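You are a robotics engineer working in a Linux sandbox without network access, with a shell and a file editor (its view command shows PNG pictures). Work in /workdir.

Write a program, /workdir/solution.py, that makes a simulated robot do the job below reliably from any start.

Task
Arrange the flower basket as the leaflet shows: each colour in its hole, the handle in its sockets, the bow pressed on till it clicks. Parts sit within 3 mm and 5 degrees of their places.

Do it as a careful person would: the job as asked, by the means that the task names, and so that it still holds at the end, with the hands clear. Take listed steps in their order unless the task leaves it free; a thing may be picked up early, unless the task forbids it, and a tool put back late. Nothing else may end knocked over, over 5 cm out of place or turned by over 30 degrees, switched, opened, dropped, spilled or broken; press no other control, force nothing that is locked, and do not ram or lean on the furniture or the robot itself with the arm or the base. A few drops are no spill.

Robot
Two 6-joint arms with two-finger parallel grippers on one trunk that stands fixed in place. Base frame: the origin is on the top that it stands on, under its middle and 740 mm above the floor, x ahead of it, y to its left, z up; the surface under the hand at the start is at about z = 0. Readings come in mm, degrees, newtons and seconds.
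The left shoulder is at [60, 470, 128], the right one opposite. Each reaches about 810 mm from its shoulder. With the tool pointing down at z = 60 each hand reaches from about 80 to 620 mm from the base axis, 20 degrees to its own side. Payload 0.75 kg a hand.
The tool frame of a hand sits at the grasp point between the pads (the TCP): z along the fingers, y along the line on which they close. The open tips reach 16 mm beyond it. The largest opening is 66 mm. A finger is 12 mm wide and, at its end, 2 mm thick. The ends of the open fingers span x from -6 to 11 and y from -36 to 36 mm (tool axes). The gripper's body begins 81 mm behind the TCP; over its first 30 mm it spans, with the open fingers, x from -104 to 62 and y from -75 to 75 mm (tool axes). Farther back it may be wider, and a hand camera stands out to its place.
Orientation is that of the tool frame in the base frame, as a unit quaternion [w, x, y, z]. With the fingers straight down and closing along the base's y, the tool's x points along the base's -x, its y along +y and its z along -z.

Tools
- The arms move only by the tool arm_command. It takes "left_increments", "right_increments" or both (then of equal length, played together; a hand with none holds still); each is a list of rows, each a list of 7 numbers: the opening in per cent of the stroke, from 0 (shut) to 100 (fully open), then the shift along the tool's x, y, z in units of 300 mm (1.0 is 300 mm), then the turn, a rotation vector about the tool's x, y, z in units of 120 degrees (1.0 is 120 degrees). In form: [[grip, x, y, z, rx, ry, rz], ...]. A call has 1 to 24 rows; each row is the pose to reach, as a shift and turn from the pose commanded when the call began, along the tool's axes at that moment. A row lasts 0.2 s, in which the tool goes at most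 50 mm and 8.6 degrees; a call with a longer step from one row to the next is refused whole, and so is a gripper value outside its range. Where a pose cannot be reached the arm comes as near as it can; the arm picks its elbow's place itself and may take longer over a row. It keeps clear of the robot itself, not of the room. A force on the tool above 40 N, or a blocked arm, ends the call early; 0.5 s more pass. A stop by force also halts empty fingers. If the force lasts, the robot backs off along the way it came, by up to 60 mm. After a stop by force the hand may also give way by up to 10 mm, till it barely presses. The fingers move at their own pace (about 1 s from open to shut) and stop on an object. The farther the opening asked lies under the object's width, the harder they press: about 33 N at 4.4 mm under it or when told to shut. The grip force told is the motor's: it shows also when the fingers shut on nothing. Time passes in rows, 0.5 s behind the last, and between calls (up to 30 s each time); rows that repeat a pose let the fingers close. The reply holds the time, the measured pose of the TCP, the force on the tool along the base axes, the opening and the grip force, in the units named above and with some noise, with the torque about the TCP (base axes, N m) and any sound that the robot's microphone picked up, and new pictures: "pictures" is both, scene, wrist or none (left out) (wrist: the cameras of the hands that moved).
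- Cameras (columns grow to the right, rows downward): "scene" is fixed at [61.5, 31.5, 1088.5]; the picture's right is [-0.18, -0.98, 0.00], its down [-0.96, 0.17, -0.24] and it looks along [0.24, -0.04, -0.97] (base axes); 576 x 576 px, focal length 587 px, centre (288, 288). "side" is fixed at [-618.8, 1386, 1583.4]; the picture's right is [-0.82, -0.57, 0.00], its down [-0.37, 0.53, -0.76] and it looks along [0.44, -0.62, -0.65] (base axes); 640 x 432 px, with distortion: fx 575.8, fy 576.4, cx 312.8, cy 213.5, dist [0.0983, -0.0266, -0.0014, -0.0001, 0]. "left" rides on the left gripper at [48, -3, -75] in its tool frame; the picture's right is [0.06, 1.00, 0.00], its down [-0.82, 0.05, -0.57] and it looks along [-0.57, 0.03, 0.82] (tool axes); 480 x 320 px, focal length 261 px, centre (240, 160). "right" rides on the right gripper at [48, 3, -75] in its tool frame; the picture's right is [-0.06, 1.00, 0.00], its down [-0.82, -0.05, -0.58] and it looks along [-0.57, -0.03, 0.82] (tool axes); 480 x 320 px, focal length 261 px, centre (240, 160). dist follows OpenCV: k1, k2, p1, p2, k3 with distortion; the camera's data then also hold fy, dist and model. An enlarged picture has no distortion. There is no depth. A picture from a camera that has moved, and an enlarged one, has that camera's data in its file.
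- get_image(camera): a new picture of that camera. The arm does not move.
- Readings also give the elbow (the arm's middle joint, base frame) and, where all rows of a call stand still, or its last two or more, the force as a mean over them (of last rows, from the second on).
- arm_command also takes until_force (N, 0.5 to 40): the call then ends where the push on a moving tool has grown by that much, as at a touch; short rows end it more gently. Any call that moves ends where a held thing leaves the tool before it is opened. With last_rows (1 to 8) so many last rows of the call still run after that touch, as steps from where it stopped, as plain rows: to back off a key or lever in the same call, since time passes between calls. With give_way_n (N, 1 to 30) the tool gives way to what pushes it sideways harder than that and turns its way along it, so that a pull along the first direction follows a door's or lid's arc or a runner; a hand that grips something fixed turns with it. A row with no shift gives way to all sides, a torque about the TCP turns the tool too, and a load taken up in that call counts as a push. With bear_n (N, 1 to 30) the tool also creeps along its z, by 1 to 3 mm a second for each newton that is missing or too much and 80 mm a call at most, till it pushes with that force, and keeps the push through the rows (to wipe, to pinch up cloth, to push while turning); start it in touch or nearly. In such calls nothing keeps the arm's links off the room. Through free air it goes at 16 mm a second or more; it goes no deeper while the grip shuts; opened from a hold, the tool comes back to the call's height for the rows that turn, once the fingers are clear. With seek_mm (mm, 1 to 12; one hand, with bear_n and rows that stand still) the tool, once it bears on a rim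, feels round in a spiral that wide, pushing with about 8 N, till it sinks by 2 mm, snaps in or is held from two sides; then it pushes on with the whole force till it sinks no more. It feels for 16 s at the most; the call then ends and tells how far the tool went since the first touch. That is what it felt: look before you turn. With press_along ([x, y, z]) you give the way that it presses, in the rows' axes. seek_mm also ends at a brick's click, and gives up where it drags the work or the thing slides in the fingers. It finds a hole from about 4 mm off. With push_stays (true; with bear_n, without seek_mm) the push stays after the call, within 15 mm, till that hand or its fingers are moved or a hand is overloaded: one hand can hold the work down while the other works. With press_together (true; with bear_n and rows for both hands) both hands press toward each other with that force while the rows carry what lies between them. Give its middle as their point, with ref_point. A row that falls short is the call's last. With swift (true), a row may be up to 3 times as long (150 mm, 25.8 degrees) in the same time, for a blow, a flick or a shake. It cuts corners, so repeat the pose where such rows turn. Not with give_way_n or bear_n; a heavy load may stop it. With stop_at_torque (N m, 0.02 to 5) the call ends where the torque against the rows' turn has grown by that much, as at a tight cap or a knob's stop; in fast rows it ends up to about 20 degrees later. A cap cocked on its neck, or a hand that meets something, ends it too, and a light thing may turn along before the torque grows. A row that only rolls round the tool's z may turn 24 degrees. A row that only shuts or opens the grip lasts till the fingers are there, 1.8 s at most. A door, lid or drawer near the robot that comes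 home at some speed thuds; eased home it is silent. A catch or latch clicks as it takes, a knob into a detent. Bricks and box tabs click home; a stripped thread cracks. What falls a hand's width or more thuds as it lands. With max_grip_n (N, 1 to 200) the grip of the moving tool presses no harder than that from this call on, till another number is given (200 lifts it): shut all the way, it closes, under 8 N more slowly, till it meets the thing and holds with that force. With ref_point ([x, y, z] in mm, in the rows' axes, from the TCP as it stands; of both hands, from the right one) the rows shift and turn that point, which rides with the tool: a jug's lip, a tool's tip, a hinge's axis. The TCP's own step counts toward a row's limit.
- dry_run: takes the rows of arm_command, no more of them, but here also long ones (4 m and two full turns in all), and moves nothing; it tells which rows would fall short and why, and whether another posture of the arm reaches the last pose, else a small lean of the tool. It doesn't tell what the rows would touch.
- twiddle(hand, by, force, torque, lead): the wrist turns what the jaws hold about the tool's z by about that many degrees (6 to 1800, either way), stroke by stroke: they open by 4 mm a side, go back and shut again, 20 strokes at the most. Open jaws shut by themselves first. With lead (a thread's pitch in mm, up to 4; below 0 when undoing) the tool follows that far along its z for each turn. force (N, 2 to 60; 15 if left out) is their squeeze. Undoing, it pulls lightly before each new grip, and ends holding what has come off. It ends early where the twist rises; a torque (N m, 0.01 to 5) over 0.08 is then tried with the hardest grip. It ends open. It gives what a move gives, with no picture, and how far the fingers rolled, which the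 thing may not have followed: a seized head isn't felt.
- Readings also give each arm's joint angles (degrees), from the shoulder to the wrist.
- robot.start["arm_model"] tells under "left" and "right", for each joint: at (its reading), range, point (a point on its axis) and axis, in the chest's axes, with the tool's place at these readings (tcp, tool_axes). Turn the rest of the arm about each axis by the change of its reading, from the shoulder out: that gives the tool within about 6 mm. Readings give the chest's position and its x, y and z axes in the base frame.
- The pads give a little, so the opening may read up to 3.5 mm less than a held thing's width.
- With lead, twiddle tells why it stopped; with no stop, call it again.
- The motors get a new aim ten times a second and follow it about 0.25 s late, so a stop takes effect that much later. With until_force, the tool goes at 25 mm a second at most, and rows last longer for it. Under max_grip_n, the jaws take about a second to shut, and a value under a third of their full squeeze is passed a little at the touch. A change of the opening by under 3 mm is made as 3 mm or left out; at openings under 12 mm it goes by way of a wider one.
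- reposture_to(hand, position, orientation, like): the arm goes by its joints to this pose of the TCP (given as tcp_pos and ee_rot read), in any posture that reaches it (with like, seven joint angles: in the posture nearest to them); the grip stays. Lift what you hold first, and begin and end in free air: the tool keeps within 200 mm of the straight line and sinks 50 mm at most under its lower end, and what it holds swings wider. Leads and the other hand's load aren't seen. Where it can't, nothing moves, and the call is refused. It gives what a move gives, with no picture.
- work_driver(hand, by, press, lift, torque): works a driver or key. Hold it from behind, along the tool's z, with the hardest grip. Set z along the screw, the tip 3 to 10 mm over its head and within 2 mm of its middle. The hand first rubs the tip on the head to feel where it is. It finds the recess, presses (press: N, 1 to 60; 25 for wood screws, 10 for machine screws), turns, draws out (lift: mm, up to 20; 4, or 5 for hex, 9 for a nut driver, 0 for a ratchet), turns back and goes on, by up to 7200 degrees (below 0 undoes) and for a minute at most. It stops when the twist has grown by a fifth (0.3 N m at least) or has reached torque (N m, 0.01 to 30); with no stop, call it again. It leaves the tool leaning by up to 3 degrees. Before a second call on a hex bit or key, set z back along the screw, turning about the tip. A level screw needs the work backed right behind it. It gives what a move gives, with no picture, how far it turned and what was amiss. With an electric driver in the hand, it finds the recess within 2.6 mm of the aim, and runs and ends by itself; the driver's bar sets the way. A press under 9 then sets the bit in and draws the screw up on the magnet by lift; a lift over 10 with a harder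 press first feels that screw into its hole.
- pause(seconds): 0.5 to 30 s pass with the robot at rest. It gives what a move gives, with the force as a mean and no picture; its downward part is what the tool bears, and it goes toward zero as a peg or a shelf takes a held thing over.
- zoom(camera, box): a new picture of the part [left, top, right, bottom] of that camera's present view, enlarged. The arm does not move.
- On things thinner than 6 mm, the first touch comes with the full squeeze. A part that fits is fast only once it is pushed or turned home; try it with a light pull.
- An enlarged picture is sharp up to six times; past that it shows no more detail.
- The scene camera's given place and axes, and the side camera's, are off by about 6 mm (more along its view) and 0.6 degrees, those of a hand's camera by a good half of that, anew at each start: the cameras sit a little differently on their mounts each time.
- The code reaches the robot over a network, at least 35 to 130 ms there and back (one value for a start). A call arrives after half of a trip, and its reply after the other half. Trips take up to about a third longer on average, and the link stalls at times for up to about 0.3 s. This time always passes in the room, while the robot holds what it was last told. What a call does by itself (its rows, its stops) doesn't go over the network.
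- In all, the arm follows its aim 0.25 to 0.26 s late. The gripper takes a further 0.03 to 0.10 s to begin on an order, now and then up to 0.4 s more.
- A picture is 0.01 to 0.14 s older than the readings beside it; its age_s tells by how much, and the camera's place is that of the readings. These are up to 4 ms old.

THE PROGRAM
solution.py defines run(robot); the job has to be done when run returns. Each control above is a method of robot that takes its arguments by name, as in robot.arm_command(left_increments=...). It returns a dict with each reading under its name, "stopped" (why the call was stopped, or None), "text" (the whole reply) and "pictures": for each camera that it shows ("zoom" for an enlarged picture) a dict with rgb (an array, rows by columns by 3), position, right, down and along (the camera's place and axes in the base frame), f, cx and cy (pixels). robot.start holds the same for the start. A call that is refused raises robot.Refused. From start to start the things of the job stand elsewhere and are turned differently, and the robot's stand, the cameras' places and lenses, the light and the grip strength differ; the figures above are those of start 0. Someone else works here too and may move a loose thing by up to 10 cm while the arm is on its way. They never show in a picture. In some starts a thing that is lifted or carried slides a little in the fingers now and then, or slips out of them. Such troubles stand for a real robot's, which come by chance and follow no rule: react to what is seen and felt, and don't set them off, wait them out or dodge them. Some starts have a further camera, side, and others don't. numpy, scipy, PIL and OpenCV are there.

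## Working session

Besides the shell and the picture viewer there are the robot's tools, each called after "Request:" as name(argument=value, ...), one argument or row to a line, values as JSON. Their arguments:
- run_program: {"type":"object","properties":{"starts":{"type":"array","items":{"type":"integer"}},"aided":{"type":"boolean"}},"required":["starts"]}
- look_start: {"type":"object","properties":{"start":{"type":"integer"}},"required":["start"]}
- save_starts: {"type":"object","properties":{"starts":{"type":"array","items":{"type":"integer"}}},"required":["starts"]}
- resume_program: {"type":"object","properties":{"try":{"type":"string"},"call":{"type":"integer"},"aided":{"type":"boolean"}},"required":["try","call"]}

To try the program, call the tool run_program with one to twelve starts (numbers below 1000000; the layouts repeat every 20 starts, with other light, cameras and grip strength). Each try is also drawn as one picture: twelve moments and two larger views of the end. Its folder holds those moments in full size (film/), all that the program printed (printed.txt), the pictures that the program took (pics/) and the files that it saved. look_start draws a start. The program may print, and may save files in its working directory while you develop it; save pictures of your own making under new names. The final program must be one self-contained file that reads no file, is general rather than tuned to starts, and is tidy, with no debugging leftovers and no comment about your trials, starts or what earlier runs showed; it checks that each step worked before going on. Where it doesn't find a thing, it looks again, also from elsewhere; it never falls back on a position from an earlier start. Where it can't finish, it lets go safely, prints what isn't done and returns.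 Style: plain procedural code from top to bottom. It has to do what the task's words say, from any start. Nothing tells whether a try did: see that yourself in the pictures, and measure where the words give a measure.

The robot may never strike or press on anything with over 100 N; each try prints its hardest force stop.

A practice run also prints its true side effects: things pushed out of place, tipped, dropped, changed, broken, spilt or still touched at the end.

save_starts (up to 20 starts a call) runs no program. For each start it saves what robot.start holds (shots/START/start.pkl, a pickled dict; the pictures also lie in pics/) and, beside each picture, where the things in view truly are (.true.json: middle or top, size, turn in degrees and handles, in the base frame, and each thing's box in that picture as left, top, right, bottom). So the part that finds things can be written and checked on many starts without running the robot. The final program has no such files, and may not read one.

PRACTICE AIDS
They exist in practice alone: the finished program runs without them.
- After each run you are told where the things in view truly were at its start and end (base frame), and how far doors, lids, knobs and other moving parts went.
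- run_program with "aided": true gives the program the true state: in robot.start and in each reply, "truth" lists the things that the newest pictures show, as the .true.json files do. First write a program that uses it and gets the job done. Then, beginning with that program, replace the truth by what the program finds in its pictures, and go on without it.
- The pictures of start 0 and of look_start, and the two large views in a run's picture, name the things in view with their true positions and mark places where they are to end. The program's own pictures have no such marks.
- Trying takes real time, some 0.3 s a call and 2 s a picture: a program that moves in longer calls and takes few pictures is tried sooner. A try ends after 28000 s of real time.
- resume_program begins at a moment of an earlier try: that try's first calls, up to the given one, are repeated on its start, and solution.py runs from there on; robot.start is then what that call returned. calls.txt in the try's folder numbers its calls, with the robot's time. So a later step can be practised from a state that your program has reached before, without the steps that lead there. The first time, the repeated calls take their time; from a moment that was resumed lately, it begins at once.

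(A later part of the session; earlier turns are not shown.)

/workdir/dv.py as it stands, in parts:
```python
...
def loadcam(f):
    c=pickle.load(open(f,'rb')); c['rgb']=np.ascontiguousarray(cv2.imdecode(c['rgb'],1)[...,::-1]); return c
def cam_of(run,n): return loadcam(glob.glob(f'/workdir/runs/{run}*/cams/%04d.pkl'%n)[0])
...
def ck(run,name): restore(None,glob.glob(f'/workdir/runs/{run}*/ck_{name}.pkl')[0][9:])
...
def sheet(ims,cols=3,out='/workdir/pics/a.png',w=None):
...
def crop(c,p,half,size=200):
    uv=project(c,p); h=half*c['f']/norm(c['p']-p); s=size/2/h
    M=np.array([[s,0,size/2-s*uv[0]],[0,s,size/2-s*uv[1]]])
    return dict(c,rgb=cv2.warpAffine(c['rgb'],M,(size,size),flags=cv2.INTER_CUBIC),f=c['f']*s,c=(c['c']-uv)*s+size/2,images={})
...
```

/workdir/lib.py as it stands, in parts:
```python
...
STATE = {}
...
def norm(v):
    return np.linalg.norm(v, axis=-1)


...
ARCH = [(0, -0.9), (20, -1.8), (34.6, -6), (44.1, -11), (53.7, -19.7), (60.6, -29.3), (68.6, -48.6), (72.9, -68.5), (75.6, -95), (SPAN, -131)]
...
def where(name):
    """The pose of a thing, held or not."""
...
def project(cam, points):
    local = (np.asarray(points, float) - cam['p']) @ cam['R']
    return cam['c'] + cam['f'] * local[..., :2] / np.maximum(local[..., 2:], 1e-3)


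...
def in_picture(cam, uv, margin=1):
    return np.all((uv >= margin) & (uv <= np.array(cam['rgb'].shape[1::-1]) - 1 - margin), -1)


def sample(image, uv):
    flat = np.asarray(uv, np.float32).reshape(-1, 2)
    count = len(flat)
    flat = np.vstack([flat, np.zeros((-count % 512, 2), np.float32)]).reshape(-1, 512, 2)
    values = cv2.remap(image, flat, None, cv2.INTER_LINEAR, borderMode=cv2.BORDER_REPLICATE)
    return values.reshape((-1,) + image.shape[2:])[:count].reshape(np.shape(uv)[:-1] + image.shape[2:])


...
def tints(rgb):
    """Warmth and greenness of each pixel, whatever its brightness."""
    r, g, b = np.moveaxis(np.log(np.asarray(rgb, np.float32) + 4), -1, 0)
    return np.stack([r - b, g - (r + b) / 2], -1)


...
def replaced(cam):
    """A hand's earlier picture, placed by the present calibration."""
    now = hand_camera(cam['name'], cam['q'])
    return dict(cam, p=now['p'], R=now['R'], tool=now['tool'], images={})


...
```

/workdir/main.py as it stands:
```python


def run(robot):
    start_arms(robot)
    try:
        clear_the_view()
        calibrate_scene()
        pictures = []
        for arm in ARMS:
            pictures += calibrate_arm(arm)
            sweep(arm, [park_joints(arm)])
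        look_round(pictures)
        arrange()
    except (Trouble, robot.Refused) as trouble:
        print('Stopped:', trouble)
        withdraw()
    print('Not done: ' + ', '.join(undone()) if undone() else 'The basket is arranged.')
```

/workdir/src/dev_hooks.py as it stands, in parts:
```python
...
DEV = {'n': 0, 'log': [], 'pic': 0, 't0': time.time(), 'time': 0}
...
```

Request:
run_program(
  starts=[0,1,2,3,4,5,6,7,8],
  aided=true,
)

```text
start 0: the program ran to its end; ended at 423 s after 321 calls; force stops 0; side effects: none; picture: runs/030_start0/film.png
truly, at the start (base frame, mm): stem block middle [297.0, 280.0, 24.0], turned -144.0 degrees; red bud bunch middle [413.0, 392.0, 14.0], turned -99.0 degrees; yellow bud bunch middle [464.0, -331.0, 14.0], turned 45.0 degrees; blue bud bunch middle [413.0, -409.0, 12.0], turned 150.0 degrees; pink bud bunch middle [364.0, -147.0, 14.0], turned 36.0 degrees; white bud bunch middle [421.0, 225.0, 61.0], turned -90.0 degrees; purple bud bunch middle [421.0, -270.0, 61.0], turned -90.0 degrees; green bud bunch middle [419.0, 334.0, 61.0], turned -90.0 degrees; orange bud bunch middle [421.0, -160.0, 61.0], turned -90.0 degrees; basket handle middle [310.0, -245.0, 97.0], turned -90.0 degrees; ribbon bow middle [87.0, -156.0, 8.0], turned 153.0 degrees; cane flower basket middle [345.0, 5.0, 32.0], turned -90.0 degrees; grey parts board middle [345.0, 5.0, 19.0], turned -90.0 degrees; basket leaflet middle [629.0, 9.0, 133.0], turned -91.0 degrees
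truly, at the end (base frame, mm): stem block middle [347.0, 5.0, 54.0], turned 90.0 degrees; red bud bunch middle [413.0, 392.0, 14.0], turned -99.0 degrees; yellow bud bunch middle [464.0, -331.0, 14.0], turned 45.0 degrees; blue bud bunch middle [413.0, -409.0, 12.0], turned 150.0 degrees; pink bud bunch middle [364.0, -147.0, 14.0], turned 36.0 degrees; white bud bunch middle [421.0, 225.0, 61.0], turned -90.0 degrees; purple bud bunch middle [421.0, -270.0, 61.0], turned -90.0 degrees; green bud bunch middle [419.0, 334.0, 61.0], turned -90.0 degrees; orange bud bunch middle [421.0, -160.0, 61.0], turned -90.0 degrees; basket handle middle [310.0, -245.0, 97.0], turned -90.0 degrees; ribbon bow middle [183.0, -57.0, 11.0], turned 129.0 degrees
1 bow ([183.0, -57.0, 11.0], 129.0, 171)
2 block ([347.0, 5.0, 54.0], 90.0, 19)
3 handle ([310.0, -245.0, 97.0], -90.0, 0)

start 1: the program crashed; ended at 122 s after 104 calls; force stops 0; side effects: none; picture: runs/030_start1/film.png
truly, at the start (base frame, mm): stem block middle [302.0, 318.0, 24.0], turned 151.0 degrees; red bud bunch middle [478.0, 331.0, 13.0], turned 87.0 degrees; yellow bud bunch middle [386.0, -316.0, 14.0], turned -11.0 degrees; blue bud bunch middle [444.0, -363.0, 14.0], turned -75.0 degrees; pink bud bunch middle [463.0, 191.0, 14.0], turned 137.0 degrees; white bud bunch middle [421.0, 225.0, 61.0], turned -90.0 degrees; purple bud bunch middle [421.0, -270.0, 61.0], turned -90.0 degrees; green bud bunch middle [419.0, 334.0, 61.0], turned -90.0 degrees; orange bud bunch middle [421.0, -160.0, 61.0], turned -90.0 degrees; basket handle middle [310.0, -245.0, 97.0], turned -90.0 degrees; ribbon bow middle [251.0, -274.0, 14.0], turned 46.0 degrees; cane flower basket middle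 [345.0, 5.0, 32.0], turned -90.0 degrees; grey parts board middle [345.0, 5.0, 19.0], turned -90.0 degrees; basket leaflet middle [622.0, 24.0, 133.0], turned -88.0 degrees
truly, at the end (base frame, mm): stem block middle [302.0, 318.0, 24.0], turned 151.0 degrees; red bud bunch middle [478.0, 331.0, 13.0], turned 87.0 degrees; yellow bud bunch middle [386.0, -316.0, 14.0], turned -11.0 degrees; blue bud bunch middle [444.0, -363.0, 14.0], turned -75.0 degrees; pink bud bunch middle [463.0, 191.0, 14.0], turned 137.0 degrees; white bud bunch middle [421.0, 225.0, 61.0], turned -90.0 degrees; purple bud bunch middle [421.0, -270.0, 61.0], turned -90.0 degrees; green bud bunch middle [419.0, 334.0, 61.0], turned -90.0 degrees; orange bud bunch middle [421.0, -160.0, 61.0], turned -90.0 degrees; basket handle middle [310.0, -245.0, 97.0], turned -90.0 degrees; ribbon bow middle [251.0, -274.0, 14.0], turned 46.0 degrees; grey parts board middle [345.0, 5.0, 19.0], turned -90.0 degrees; cane flower basket middle [345.0, 5.0, 32.0], turned -90.0 degrees
Traceback (most recent call last):
  File "solution.py", line 2209, in run
    _, arm, grip, at, ready = plan_pick(name)
    ^^^^^^^^^^^^^^^^^^^^^^^
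TypeError: cannot unpack non-iterable NoneType object

start 2: the program ran to its end; ended at 365 s after 289 calls; force stops 0; side effects: none; picture: runs/030_start2/film.png
truly, at the start (base frame, mm): stem block middle [236.0, 267.0, 24.0], turned -79.0 degrees; red bud bunch middle [426.0, 270.0, 14.0], turned 144.0 degrees; yellow bud bunch middle [409.0, -386.0, 12.0], turned -133.0 degrees; blue bud bunch middle [425.0, -241.0, 16.0], turned 131.0 degrees; pink bud bunch middle [421.0, -35.0, 14.0], turned -144.0 degrees; white bud bunch middle [371.0, 225.0, 61.0], turned -90.0 degrees; purple bud bunch middle [371.0, -270.0, 61.0], turned -90.0 degrees; green bud bunch middle [369.0, 334.0, 61.0], turned -90.0 degrees; orange bud bunch middle [371.0, -160.0, 61.0], turned -90.0 degrees; basket handle middle [260.0, -245.0, 97.0], turned -90.0 degrees; ribbon bow middle [58.0, -174.0, 8.0], turned 161.0 degrees; cane flower basket middle [295.0, 5.0, 32.0], turned -90.0 degrees; grey parts board middle [295.0, 5.0, 19.0], turned -90.0 degrees; basket leaflet middle [581.0, 38.0, 133.0], turned -91.0 degrees
truly, at the end (base frame, mm): stem block middle [292.0, 6.0, 62.0], turned -90.0 degrees; red bud bunch middle [426.0, 270.0, 14.0], turned 144.0 degrees; yellow bud bunch middle [409.0, -386.0, 12.0], turned -133.0 degrees; blue bud bunch middle [425.0, -241.0, 16.0], turned 131.0 degrees; pink bud bunch middle [421.0, -35.0, 14.0], turned -144.0 degrees; white bud bunch middle [371.0, 225.0, 61.0], turned -90.0 degrees; purple bud bunch middle [371.0, -270.0, 61.0], turned -90.0 degrees; green bud bunch middle [369.0, 334.0, 61.0], turned -90.0 degrees; orange bud bunch middle [371.0, -160.0, 61.0], turned -90.0 degrees; basket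 handle middle [294.0, -2.0, 125.0], turned -89.0 degrees
1 bow ([301.0, 3.0, 36.0], -94.0, 0)
2 bow ([301.0, 3.0, 36.0], -94.0, 0)
3 bow ([301.0, 3.0, 36.0], -94.0, 0)
4 block ([232.0, 268.0, 24.0], -77.0, 0)
5 block ([292.0, 6.0, 62.0], -90.0, 9)
6 handle ([294.0, -2.0, 125.0], -89.0, 5)

start 3: the program ran to its end; ended at 517 s after 384 calls; force stops 0; side effects: none; picture: runs/030_start3/film.png
truly, at the start (base frame, mm): stem block middle [292.0, 291.0, 24.0], turned 4.0 degrees; red bud bunch middle [499.0, 228.0, 12.0], turned -118.0 degrees; yellow bud bunch middle [345.0, -400.0, 12.0], turned 148.0 degrees; blue bud bunch middle [345.0, -328.0, 14.0], turned -179.0 degrees; pink bud bunch middle [435.0, 118.0, 14.0], turned -105.0 degrees; white bud bunch middle [421.0, 225.0, 61.0], turned -90.0 degrees; purple bud bunch middle [421.0, -270.0, 61.0], turned -90.0 degrees; green bud bunch middle [419.0, 334.0, 61.0], turned -90.0 degrees; orange bud bunch middle [421.0, -160.0, 61.0], turned -90.0 degrees; basket handle middle [310.0, -245.0, 97.0], turned -90.0 degrees; ribbon bow middle [260.0, -204.0, 14.0], turned -163.0 degrees; cane flower basket middle [345.0, 5.0, 32.0], turned -90.0 degrees; grey parts board middle [345.0, 5.0, 19.0], turned -90.0 degrees; basket leaflet middle [614.0, -103.0, 133.0], turned -89.0 degrees
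truly, at the end (base frame, mm): stem block middle [344.0, 5.0, 54.0], turned -90.0 degrees; red bud bunch middle [499.0, 228.0, 12.0], turned -118.0 degrees; yellow bud bunch middle [345.0, -400.0, 12.0], turned 148.0 degrees; blue bud bunch middle [345.0, -328.0, 14.0], turned -179.0 degrees; pink bud bunch middle [435.0, 118.0, 14.0], turned -105.0 degrees; white bud bunch middle [421.0, 225.0, 61.0], turned -90.0 degrees; purple bud bunch middle [421.0, -270.0, 61.0], turned -90.0 degrees; green bud bunch middle [419.0, 334.0, 61.0], turned -90.0 degrees; orange bud bunch middle [421.0, -160.0, 61.0], turned -90.0 degrees; basket handle middle [436.0, 6.0, 41.0], turned -91.0 degrees; ribbon bow middle [266.0, -236.0, 14.0], turned -177.0 degrees
1 bow ([261.0, -204.0, 14.0], -164.0, 0)
2 bow ([262.0, -205.0, 14.0], -164.0, 0)
3 bow ([266.0, -236.0, 14.0], -177.0, 180)
4 block ([344.0, 5.0, 54.0], -90.0, 19)
5 handle ([436.0, 6.0, 41.0], -91.0, 117)

start 4: the program crashed; ended at 208 s after 162 calls; force stops 0; side effects: none; picture: runs/030_start4/film.png
truly, at the start (base frame, mm): stem block middle [277.0, 338.0, 24.0], turned 160.0 degrees; red bud bunch middle [319.0, 237.0, 14.0], turned -79.0 degrees; yellow bud bunch middle [360.0, -291.0, 14.0], turned -29.0 degrees; blue bud bunch middle [364.0, -362.0, 14.0], turned 38.0 degrees; pink bud bunch middle [432.0, -60.0, 14.0], turned 27.0 degrees; white bud bunch middle [421.0, 225.0, 61.0], turned -90.0 degrees; purple bud bunch middle [421.0, -270.0, 61.0], turned -90.0 degrees; green bud bunch middle [419.0, 334.0, 61.0], turned -90.0 degrees; orange bud bunch middle [421.0, -160.0, 61.0], turned -90.0 degrees; basket handle middle [310.0, -245.0, 97.0], turned -90.0 degrees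; ribbon bow middle [225.0, -227.0, 14.0], turned 148.0 degrees; cane flower basket middle [345.0, 5.0, 32.0], turned -90.0 degrees; grey parts board middle [345.0, 5.0, 19.0], turned -90.0 degrees; basket leaflet middle [620.0, -12.0, 133.0], turned -90.0 degrees
truly, at the end (base frame, mm): stem block middle [277.0, 338.0, 24.0], turned 161.0 degrees; red bud bunch middle [319.0, 237.0, 14.0], turned -79.0 degrees; yellow bud bunch middle [360.0, -291.0, 14.0], turned -29.0 degrees; blue bud bunch middle [364.0, -362.0, 14.0], turned 38.0 degrees; pink bud bunch middle [432.0, -60.0, 14.0], turned 27.0 degrees; white bud bunch middle [421.0, 225.0, 61.0], turned -90.0 degrees; purple bud bunch middle [421.0, -270.0, 61.0], turned -90.0 degrees; green bud bunch middle [419.0, 334.0, 61.0], turned -90.0 degrees; orange bud bunch middle [421.0, -160.0, 61.0], turned -90.0 degrees; basket handle middle [310.0, -245.0, 97.0], turned -90.0 degrees; ribbon bow middle [273.0, -19.0, 14.0], turned -88.0 degrees; cane flower basket middle [345.0, 5.0, 32.0], turned -90.0 degrees; grey parts board middle [345.0, 5.0, 19.0], turned -90.0 degrees; basket leaflet middle [620.0, -12.0, 133.0], turned -90.0 degrees
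1 bow ([225.0, -227.0, 14.0], 148.0, 0)
2 bow ([273.0, -19.0, 14.0], -88.0, 0)
Traceback (most recent call last):
  File "solution.py", line 2209, in run
    _, arm, grip, at, ready = plan_pick(name)
    ^^^^^^^^^^^^^^^^^^^^^^^
TypeError: cannot unpack non-iterable NoneType object

start 5: the program ran to its end; ended at 421 s after 337 calls; force stops 0; side effects: none; picture: runs/030_start5/film.png
truly, at the start (base frame, mm): stem block middle [276.0, 278.0, 24.0], turned 142.0 degrees; red bud bunch middle [453.0, 404.0, 12.0], turned -19.0 degrees; yellow bud bunch middle [357.0, -305.0, 14.0], turned 119.0 degrees; blue bud bunch middle [497.0, -358.0, 12.0], turned -44.0 degrees; pink bud bunch middle [459.0, 115.0, 14.0], turned -51.0 degrees; white bud bunch middle [421.0, 225.0, 61.0], turned -90.0 degrees; purple bud bunch middle [421.0, -270.0, 61.0], turned -90.0 degrees; green bud bunch middle [419.0, 334.0, 61.0], turned -90.0 degrees; orange bud bunch middle [421.0, -160.0, 61.0], turned -90.0 degrees; basket handle middle [310.0, -245.0, 97.0], turned -90.0 degrees; ribbon bow middle [97.0, -146.0, 8.0], turned -106.0 degrees; cane flower basket middle [345.0, 5.0, 32.0], turned -90.0 degrees; grey parts board middle [345.0, 5.0, 19.0], turned -90.0 degrees; basket leaflet middle [620.0, 10.0, 133.0], turned -93.0 degrees
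truly, at the end (base frame, mm): stem block middle [345.0, 5.0, 46.0], turned 90.0 degrees; red bud bunch middle [453.0, 404.0, 12.0], turned -19.0 degrees; yellow bud bunch middle [357.0, -305.0, 14.0], turned 119.0 degrees; blue bud bunch middle [497.0, -358.0, 12.0], turned -44.0 degrees; pink bud bunch middle [459.0, 115.0, 14.0], turned -51.0 degrees; white bud bunch middle [421.0, 225.0, 61.0], turned -90.0 degrees; purple bud bunch middle [421.0, -270.0, 61.0], turned -90.0 degrees; green bud bunch middle [419.0, 334.0, 61.0], turned -90.0 degrees; orange bud bunch middle [421.0, -160.0, 61.0], turned -90.0 degrees; basket handle middle [445.0, 8.0, 37.0], turned -79.0 degrees; ribbon bow middle [154.0, -11.0, 8.0], turned 34.0 degrees
1 bow ([154.0, -11.0, 8.0], 34.0, 180)
2 block ([345.0, 5.0, 46.0], 90.0, 0)
3 block ([345.0, 5.0, 46.0], 90.0, 0)
4 handle ([445.0, 8.0, 37.0], -79.0, 114)

start 6: the program ran to its end; ended at 332 s after 281 calls; force stops 0; side effects: none; picture: runs/030_start6/film.png
truly, at the start (base frame, mm): stem block middle [307.0, 267.0, 24.0], turned 20.0 degrees; red bud bunch middle [481.0, 186.0, 14.0], turned 34.0 degrees; yellow bud bunch middle [484.0, -322.0, 11.0], turned 90.0 degrees; blue bud bunch middle [387.0, -446.0, 12.0], turned 131.0 degrees; pink bud bunch middle [450.0, 80.0, 14.0], turned -78.0 degrees; white bud bunch middle [421.0, 175.0, 61.0], turned -90.0 degrees; purple bud bunch middle [421.0, -320.0, 61.0], turned -90.0 degrees; green bud bunch middle [419.0, 284.0, 61.0], turned -90.0 degrees; orange bud bunch middle [421.0, -210.0, 61.0], turned -90.0 degrees; basket handle middle [310.0, -295.0, 97.0], turned -90.0 degrees; ribbon bow middle [180.0, -267.0, 10.0], turned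 -110.0 degrees; cane flower basket middle [345.0, -45.0, 32.0], turned -90.0 degrees; grey parts board middle [345.0, -45.0, 19.0], turned -90.0 degrees; basket leaflet middle [630.0, -45.0, 133.0], turned -90.0 degrees
truly, at the end (base frame, mm): stem block middle [330.0, 193.0, 24.0], turned 71.0 degrees; red bud bunch middle [481.0, 186.0, 14.0], turned 34.0 degrees; yellow bud bunch middle [484.0, -322.0, 11.0], turned 90.0 degrees; blue bud bunch middle [387.0, -446.0, 12.0], turned 131.0 degrees; pink bud bunch middle [450.0, 80.0, 14.0], turned -78.0 degrees; white bud bunch middle [421.0, 175.0, 61.0], turned -90.0 degrees; purple bud bunch middle [421.0, -320.0, 61.0], turned -90.0 degrees; green bud bunch middle [419.0, 284.0, 61.0], turned -90.0 degrees; orange bud bunch middle [421.0, -210.0, 61.0], turned -90.0 degrees; basket handle middle [310.0, -295.0, 97.0], turned -90.0 degrees; ribbon bow middle [350.0, -48.0, 36.0], turned -89.0 degrees; folded teal t-shirt middle [240.0, 870.0, 31.0], turned -89.0 degrees
1 bow ([350.0, -48.0, 36.0], -89.0, 0)
2 bow ([350.0, -48.0, 36.0], -89.0, 0)
3 bow ([350.0, -48.0, 36.0], -89.0, 0)
4 block ([305.0, 268.0, 24.0], 20.0, 0)
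5 block ([330.0, 193.0, 24.0], 71.0, 0)
6 handle ([310.0, -295.0, 97.0], -90.0, 0)

start 7: the program ran to its end; ended at 452 s after 342 calls; force stops 0; side effects: none; picture: runs/030_start7/film.png
truly, at the start (base frame, mm): stem block middle [277.0, 265.0, 24.0], turned 103.0 degrees; red bud bunch middle [383.0, 261.0, 14.0], turned -174.0 degrees; yellow bud bunch middle [464.0, -381.0, 14.0], turned -94.0 degrees; blue bud bunch middle [389.0, -375.0, 13.0], turned -150.0 degrees; pink bud bunch middle [382.0, -101.0, 16.0], turned -96.0 degrees; white bud bunch middle [421.0, 225.0, 61.0], turned -90.0 degrees; purple bud bunch middle [421.0, -270.0, 61.0], turned -90.0 degrees; green bud bunch middle [419.0, 334.0, 61.0], turned -90.0 degrees; orange bud bunch middle [421.0, -160.0, 61.0], turned -90.0 degrees; basket handle middle [310.0, -245.0, 97.0], turned -90.0 degrees; ribbon bow middle [151.0, -243.0, 8.0], turned -116.0 degrees; cane flower basket middle [345.0, 5.0, 32.0], turned -90.0 degrees; grey parts board middle [345.0, 5.0, 19.0], turned -90.0 degrees
truly, at the end (base frame, mm): stem block middle [346.0, 5.0, 54.0], turned 89.0 degrees; red bud bunch middle [383.0, 261.0, 14.0], turned -174.0 degrees; yellow bud bunch middle [464.0, -381.0, 14.0], turned -94.0 degrees; blue bud bunch middle [389.0, -375.0, 13.0], turned -150.0 degrees; pink bud bunch middle [382.0, -101.0, 16.0], turned -96.0 degrees; white bud bunch middle [421.0, 225.0, 61.0], turned -90.0 degrees; purple bud bunch middle [421.0, -270.0, 61.0], turned -90.0 degrees; green bud bunch middle [419.0, 334.0, 61.0], turned -90.0 degrees; orange bud bunch middle [421.0, -160.0, 61.0], turned -90.0 degrees; basket handle middle [345.0, 5.0, 113.0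], turned -90.0 degrees; ribbon bow middle [178.0, -62.0, 11.0], turned -120.0 degrees
1 bow ([153.0, -218.0, 8.0], -114.0, 0)
2 bow ([178.0, -62.0, 11.0], -120.0, 45)
3 block ([346.0, 5.0, 54.0], 89.0, 20)
4 handle ([345.0, 5.0, 113.0], -90.0, 0)

start 8: the program ran to its end; ended at 400 s after 314 calls; force stops 0; side effects: none; picture: runs/030_start8/film.png
truly, at the start (base frame, mm): stem block middle [319.0, 329.0, 24.0], turned -176.0 degrees; red bud bunch middle [477.0, 397.0, 12.0], turned -20.0 degrees; yellow bud bunch middle [492.0, -323.0, 12.0], turned -28.0 degrees; blue bud bunch middle [549.0, -266.0, 8.0], turned -26.0 degrees; pink bud bunch middle [501.0, 113.0, 12.0], turned -78.0 degrees; white bud bunch middle [421.0, 225.0, 61.0], turned -90.0 degrees; purple bud bunch middle [421.0, -270.0, 61.0], turned -90.0 degrees; green bud bunch middle [419.0, 334.0, 61.0], turned -90.0 degrees; orange bud bunch middle [421.0, -160.0, 61.0], turned -90.0 degrees; basket handle middle [310.0, -245.0, 97.0], turned -90.0 degrees; ribbon bow middle [202.0, -229.0, 14.0], turned 177.0 degrees; cane flower basket middle [345.0, 5.0, 32.0], turned -90.0 degrees; grey parts board middle [345.0, 5.0, 19.0], turned -90.0 degrees; basket leaflet middle [630.0, 5.0, 133.0], turned -90.0 degrees
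truly, at the end (base frame, mm): stem block middle [289.0, 212.0, 24.0], turned 160.0 degrees; red bud bunch middle [477.0, 397.0, 12.0], turned -20.0 degrees; yellow bud bunch middle [492.0, -323.0, 12.0], turned -28.0 degrees; blue bud bunch middle [549.0, -266.0, 8.0], turned -26.0 degrees; pink bud bunch middle [501.0, 113.0, 12.0], turned -78.0 degrees; white bud bunch middle [421.0, 225.0, 61.0], turned -90.0 degrees; purple bud bunch middle [421.0, -270.0, 61.0], turned -90.0 degrees; green bud bunch middle [419.0, 334.0, 61.0], turned -90.0 degrees; orange bud bunch middle [421.0, -160.0, 61.0], turned -90.0 degrees; basket handle middle [311.0, -245.0, 97.0], turned -90.0 degrees; ribbon bow middle [360.0, -30.0, 39.0], turned -80.0 degrees
1 bow ([360.0, -30.0, 39.0], -80.0, 88)
2 block ([290.0, 213.0, 24.0], 160.0, 0)
3 block ([289.0, 212.0, 24.0], 160.0, 0)
4 handle ([311.0, -245.0, 97.0], -90.0, 0)
```

```bash
cd /workdir && rm -rf runs/*/pics; python3 - <<'E'
from dv import *
import re
ims=[]
for s,k in ((0,1),(3,3),(5,1),(7,2),(8,1),(4,2),(0,2),(2,5),(3,5),(5,4)):
    run='030_start%d'%s
    ck(run,'drop%d'%k)
    l=[x for x in open(glob.glob(f'runs/{run}/log.txt')[0]) if 'LANDED %d'%k in x][0]
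    n=int(l[1:].split()[0]); c=np.array(eval(l[l.index('(['):])[0]); name=l.split()[4]
    o=np.array({2:[295,5,0],6:[345,-45,0]}.get(s,[345,5,0])); p=c-o
    tiles=[cam_of(run,i) for i in range(n-6,n)]
    t=max(tiles,key=lambda t:-abs(project(t,p)-288).max())
    im=crop(t,p,45 if name=='bow' else 130,300); im['tag']='%d %s'%(s,name); ims.append(im)
sheet(ims,5)
E
```

```text
(no output)
```

View /workdir/pics/a.png

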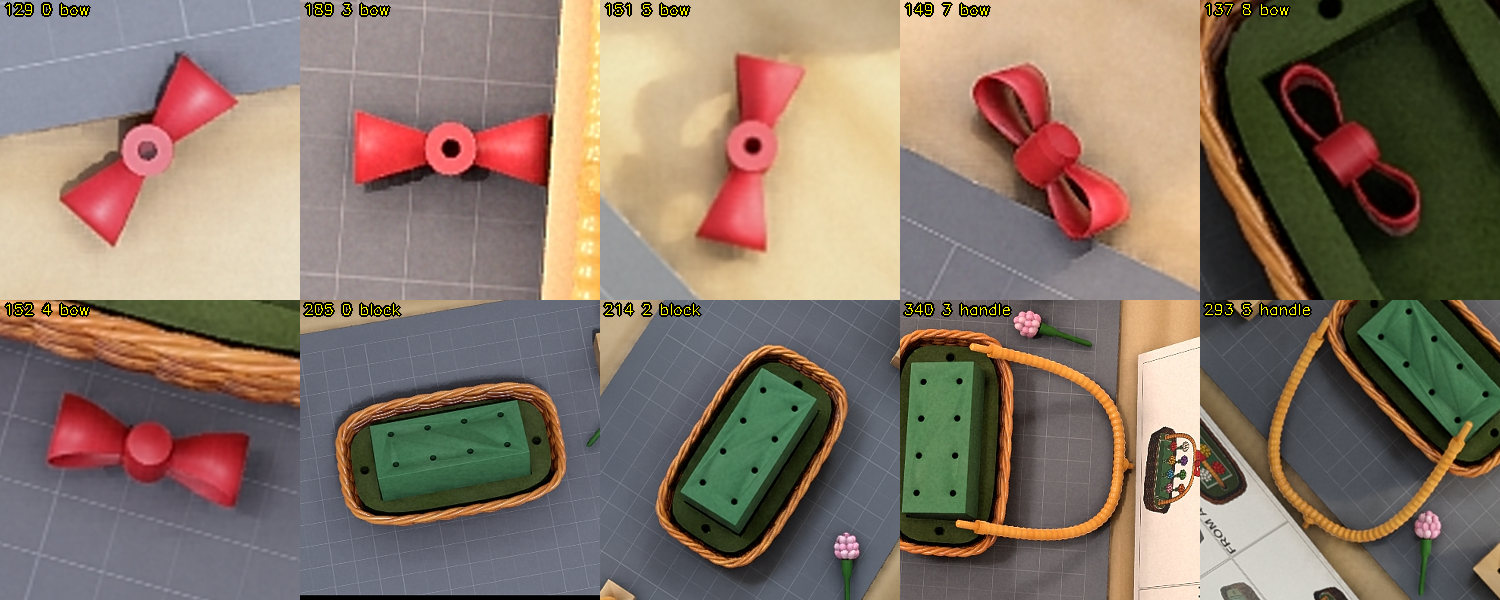

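```bash
cd /workdir && cat >> dv.py <<'E'
def drop_case(run,k):
    ck(run,'drop%d'%k)
    l=[x for x in open(glob.glob(f'/workdir/runs/{run}/log.txt')[0]) if 'LANDED %d'%k in x][0]
    n=int(l[1:].split()[0]); t=eval(l[l.index('(['):]); name=l.split()[4]; s=int(run.split('start')[1])%20
    o=np.array({2:[295,5,0],12:[295,5,0],6:[345,-45,0],16:[345,-45,0],19:[345,-95,0]}.get(s,[345,5,0]))
    cs=[c for c in (loadcam(f) for f in sorted(glob.glob(f'/workdir/runs/{run}/cams/*.pkl')) if n-7<int(f[-8:-4])<=DEV['n']) if c['tag']=='drop%d'%k]
    for c in cs: c['images']={}
    return name,(np.array(t[0])-o,t[1],t[2]),cs[:6],[replaced(c) for c in cs[7:]]
E
python3 - <<'E'
from dv import *
for s in (0,2,3,5,6,7,8):
    run='030_start%d'%s
    name,t,tiles,hands=drop_case(run,1)
    p,R=where('handle'); out=[]
    for lab,P in (('cane',p+np.array([[0,a*y,z] for y,z in ARCH[1:6] for a in (1,-1)])@R.T),('table',np.array([[x,y,0] for x in (-200,-260) for y in (-330,-100,100,330)])),('rack',np.array([[75,y,38] for y in (190,245,300,-190,-245,-300)])),('wicker',np.array([[x,y,52] for x in (-51,51) for y in (-40,0,40)]))):
        v=[]
        for c in tiles:
            uv=project(c,P); uv=uv[in_picture(c,uv,3)]
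            if len(uv): v+=list(tints(sample(cv2.GaussianBlur(c['rgb'],(0,0),1.5),uv))-STATE['neutral']['scene'])
        v=np.array(v); out.append('%s hue %.0f str %s'%(lab,np.median(np.degrees(np.arctan2(v[:,1],v[:,0]))),np.percentile(norm(v),[15,50,85]).round(2)))
    print(s,' | '.join(out))
E
```

```text
0 cane hue 13 str [0.46 0.6  0.74] | table hue 10 str [0.22 0.29 0.35] | rack hue 9 str [0.42 0.49 0.5 ] | wicker hue 4 str [0.67 0.87 0.96]
2 cane hue 12 str [0.71 0.92 1.1 ] | table hue 7 str [0.29 0.38 0.44] | rack hue 7 str [0.09 0.49 0.55] | wicker hue 5 str [0.81 0.97 1.07]
3 cane hue 15 str [0.69 0.94 1.18] | table hue 16 str [0.2  0.29 0.31] | rack hue 7 str [0.37 0.47 0.53] | wicker hue 6 str [0.75 0.92 1.08]
5 cane hue 12 str [0.65 0.87 0.91] | table hue 12 str [0.21 0.25 0.3 ] | rack hue 8 str [0.42 0.49 0.75] | wicker hue 5 str [0.69 0.91 1.08]
6 cane hue 11 str [0.52 0.8  1.05] | table hue 8 str [0.29 0.36 0.42] | rack hue 8 str [0.45 0.51 0.52] | wicker hue 3 str [0.73 0.98 1.09]
7 cane hue 13 str [0.5  0.74 0.93] | table hue 9 str [0.25 0.32 0.39] | rack hue 8 str [0.45 0.48 0.59] | wicker hue 6 str [0.76 1.03 1.25]
8 cane hue 10 str [0.93 1.05 1.1 ] | table hue 7 str [0.34 0.37 0.4 ] | rack hue 7 str [0.52 0.57 1.72] | wicker hue 5 str [0.9  1.11 1.22]
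```

```bash
cd /workdir && ls && wc -l src/*.py && cat build.sh && python3 release.py solution.py
```

```text
all.txt
bak
both.sh
build.sh
colours.pkl
dev.py
dv.py
e1.py
e10.py
e11.py
e12.py
e13.py
e14.py
e2.py
e3.py
e4.py
e5.py
e6.py
e7.py
e8.py
e9.py
ed.py
explib.py
kin.py
lg
lib.py
main.py
mont.py
o1.txt
o2.txt
obs.pkl
pics
release.py
release_out.py
runs
shots
solution.py
src
start0
t1.py
t10.py
t11.py
t12.py
t13.py
t14.py
t15.py
t16.py
t17.py
t18.py
t19.py
t2.py
t20.py
t21.py
t22.py
t23.py
t24.py
t25.py
t26.py
t27.py
t28.py
t29.py
t3.py
t30.py
t31.py
t32.py
t33.py
t34.py
t35.py
t36.py
t37.py
t38.py
t39.py
t4.py
t40.py
t41.py
t42.py
t5.py
t6.py
t7.py
t8.py
t9.py
vis.py
    70 src/dev_hooks.py
   181 src/p0_base.py
   190 src/p1_motion.py
   236 src/p2_shapes.py
   425 src/p3_camera.py
   303 src/p4_seeing.py
   299 src/p5_planning.py
   480 src/p6_skills.py
  2184 total
#!/bin/bash
# build.sh main.py : dev build
cd /workdir; cat src/p*.py src/dev_hooks.py > lib.py; cat lib.py "$1" > solution.py; python3 -c "import ast;ast.parse(open('solution.py').read())"
unused in rate {'name'}
unused in refit {'cov'}
unused in check_load {'score', 'axes', 'place'}
unused in lay_down {'score'}
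unused globals set()
undefined set()
lines 2114 long 5
```

```bash
cd /workdir && cat release.py && cat main.py && cat ed.py && cat src/dev_hooks.py
```

```text
import ast,glob,re,sys
src=''.join(open(f).read() for f in sorted(glob.glob('/workdir/src/p*.py')))+open('/workdir/main.py').read()
lines=[l for l in src.split('\n') if not re.match(r'\s*(note|checkpoint)\(',l)]
src=re.sub(r'\n{4,}','\n\n\n','\n'.join(lines))
src=re.sub(r'\n+(# -{20,})',r'\n\n\n\1',src)
tree=ast.parse(src)
for f in ast.walk(tree):
    if isinstance(f,ast.FunctionDef):
        st={n.id for n in ast.walk(f) if isinstance(n,ast.Name) and isinstance(n.ctx,ast.Store)}|{a.arg for a in f.args.args}
        ld={n.id for n in ast.walk(f) if isinstance(n,ast.Name) and isinstance(n.ctx,ast.Load)}
        u=st-ld-{'_'}
        if u: print('unused in',f.name,u)
top={n.name for n in tree.body if isinstance(n,(ast.FunctionDef,ast.ClassDef))}|{x.id for n in tree.body if isinstance(n,ast.Assign) for t in n.targets for x in ast.walk(t) if isinstance(x,ast.Name)}
ld={n.id for n in ast.walk(tree) if isinstance(n,ast.Name) and isinstance(n.ctx,ast.Load)}
print('unused globals',top-ld-{'run'})
import builtins
allst={n.id for n in ast.walk(tree) if isinstance(n,ast.Name) and isinstance(n.ctx,ast.Store)}|{a.arg for n in ast.walk(tree) if isinstance(n,ast.arguments) for a in n.args+[x for x in (n.vararg,n.kwarg) if x]}|{n.name for n in ast.walk(tree) if isinstance(n,(ast.FunctionDef,ast.ClassDef,ast.ExceptHandler))}|{(a.asname or a.name) for n in ast.walk(tree) if isinstance(n,(ast.Import,ast.ImportFrom)) for a in n.names}
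print('undefined',ld-allst-set(dir(builtins)))
print('lines',src.count('\n'),'long',sum(len(l)>140 for l in src.split('\n')))
open(sys.argv[1] if len(sys.argv)>1 else '/workdir/release_out.py','w').write(src.rstrip()+'\n')


def run(robot):
    start_arms(robot)
    try:
        clear_the_view()
        calibrate_scene()
        pictures = []
        for arm in ARMS:
            pictures += calibrate_arm(arm)
            sweep(arm, [park_joints(arm)])
        look_round(pictures)
        arrange()
    except (Trouble, robot.Refused) as trouble:
        print('Stopped:', trouble)
        withdraw()
    print('Not done: ' + ', '.join(undone()) if undone() else 'The basket is arranged.')
def sub(path, old, new, count=1):
    path='/workdir/src/'+[f for f in __import__("os").listdir('/workdir/src') if f.startswith(path)][0]
    s=open(path).read()
    assert old in s, (path, old[:60])
    open(path,'w').write(s.replace(old,new,count))
def between(path, a, b, new):
    path='/workdir/src/'+[f for f in __import__("os").listdir('/workdir/src') if f.startswith(path)][0]
    s=open(path).read(); i=s.index(a); j=s.index(b,i) if b else len(s)
    open(path,'w').write(s[:i]+new+s[j:])
import pickle, time, os, traceback
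DEV = {'n': 0, 'log': [], 'pic': 0, 't0': time.time(), 'time': 0}
np.set_printoptions(precision=2, suppress=True, linewidth=200)
_call = call
def call(name, **kw):
    r = _call(name, **kw)
    DEV['n'] += 1
    DEV['time'] = r.get('time_s') or DEV['time']
    DEV['last'] = r
    if DEV['time'] > DEV.get('limit', 3300): raise SystemExit('time guard')
    if r.get('truth'): DEV['truth'] = r['truth']
    if r.get('stopped'): note('STOPPED', r['stopped'])
    extra = [l for l in r['text'].splitlines() if not l.startswith(('time_s', 'left_', 'right_', 'chest', 'pictures', 'truth', 'taken', 'head pan')) and 'joints allow' not in l]
    if extra and name != 'zoom': note('text:', ' | '.join(extra)[:400])
    return r
_with_picture = with_picture
def with_picture(name, picture):
    cam = _with_picture(name, picture)
    os.makedirs('cams', exist_ok=True)
    DEV['pic'] = cam['id'] = DEV['n']
    ok, buf = cv2.imencode('.png', cam['rgb'][..., ::-1], [cv2.IMWRITE_PNG_COMPRESSION, 1])
    pickle.dump(dict(cam, rgb=buf, tag=DEV.get('tag', '')), open('cams/%04d.pkl' % DEV['n'], 'wb'))
    return cam
def note(*a):
    print('[%d %.0fs]' % (DEV['n'], DEV['time']), *[np.round(x, 2) if isinstance(x, (float, np.ndarray)) else x for x in a], file=open('log.txt', 'a'))
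def checkpoint(name):
    note('CHECKPOINT', name, 'real %.0fs' % (time.time() - DEV['t0']))
    DEV.setdefault('cks', []).append(name)
    if DEV['cks'].count(name) > 1: name += str(DEV['cks'].count(name))
    pickle.dump(({k: v for k, v in STATE.items() if k != 'robot'}, ARM, {k: dict(t, views=[dict(c, images={}) for c in t['views']]) for k, t in THING.items()}, DEV['n']), open('ck_%s.pkl' % name, 'wb'))
def restore(robot, path):
    s, a, t, n = pickle.load(open('/workdir/' + path, 'rb'))
    STATE.update(s); ARM.update(a); THING.update(t); DEV['n'] = n; STATE['robot'] = robot
_fit_outline = fit_outline
def fit_outline(name, views, *a, **k):
    r = _fit_outline(name, views, *a, **k)
    if os.path.isdir('cams'):
        os.makedirs('fits', exist_ok=True)
        for cam in views:
            if cam.get('id', 0) > DEV['n'] - 4:
                f = 'fits/%04d.pkl' % cam['id']
                old = pickle.load(open(f, 'rb')) if os.path.exists(f) else []
                pickle.dump(old + [(name, r[0], r[1], cam['p'])], open(f, 'wb'))
    return r
_send = send
def send(arm, aims, **o):
    a0, q0 = ARM[arm]['aim'].copy(), ARM[arm]['q'].copy()
    r = _send(arm, aims, **o)
    with open('moves.pkl', 'ab') as f: pickle.dump(dict(arm=arm, n=DEV['n'], a0=a0, q0=q0, aims=np.array(aims), q=ARM[arm]['q'].copy(), force=ARM[arm]['force'], torque=np.array(DEV['last'][arm + '_wrist_torque']), tag=DEV.get('tag', '')), f)
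    return r
_send2 = send
def send(arm, aims, **o):
    """dev: DEV['drop'] = rows with a load after which the fingers open"""
    st = ARM[arm]
    if st['load'] and DEV.get('drop') is not None and st['load'][0] == DEV.get('drop_name', st['load'][0]):
        k = DEV['drop']
        if k >= len(aims):
            DEV['drop'] -= len(aims)
        else:
            DEV['drop'] = None
            if k: _send2(arm, aims[:k], **o)
            name = st['load'][0]
            note('DROP', name, where(name)[0])
            st['opening'] = min(66, st['width'] + 12); st['load'] = None; del THING[name]
            _send2(arm, aims[k:k + 2], **o)
            raise Trouble('the ' + name + ' slipped out of the fingers')
    return _send2(arm, aims, **o)
def true_of(name):
    T = {t['name']: t for t in DEV.get('truth', [])}
    return next((t for n, t in T.items() if n.split()[-1] == name or n.split()[0] == name and 'bunch' in n), None)
```

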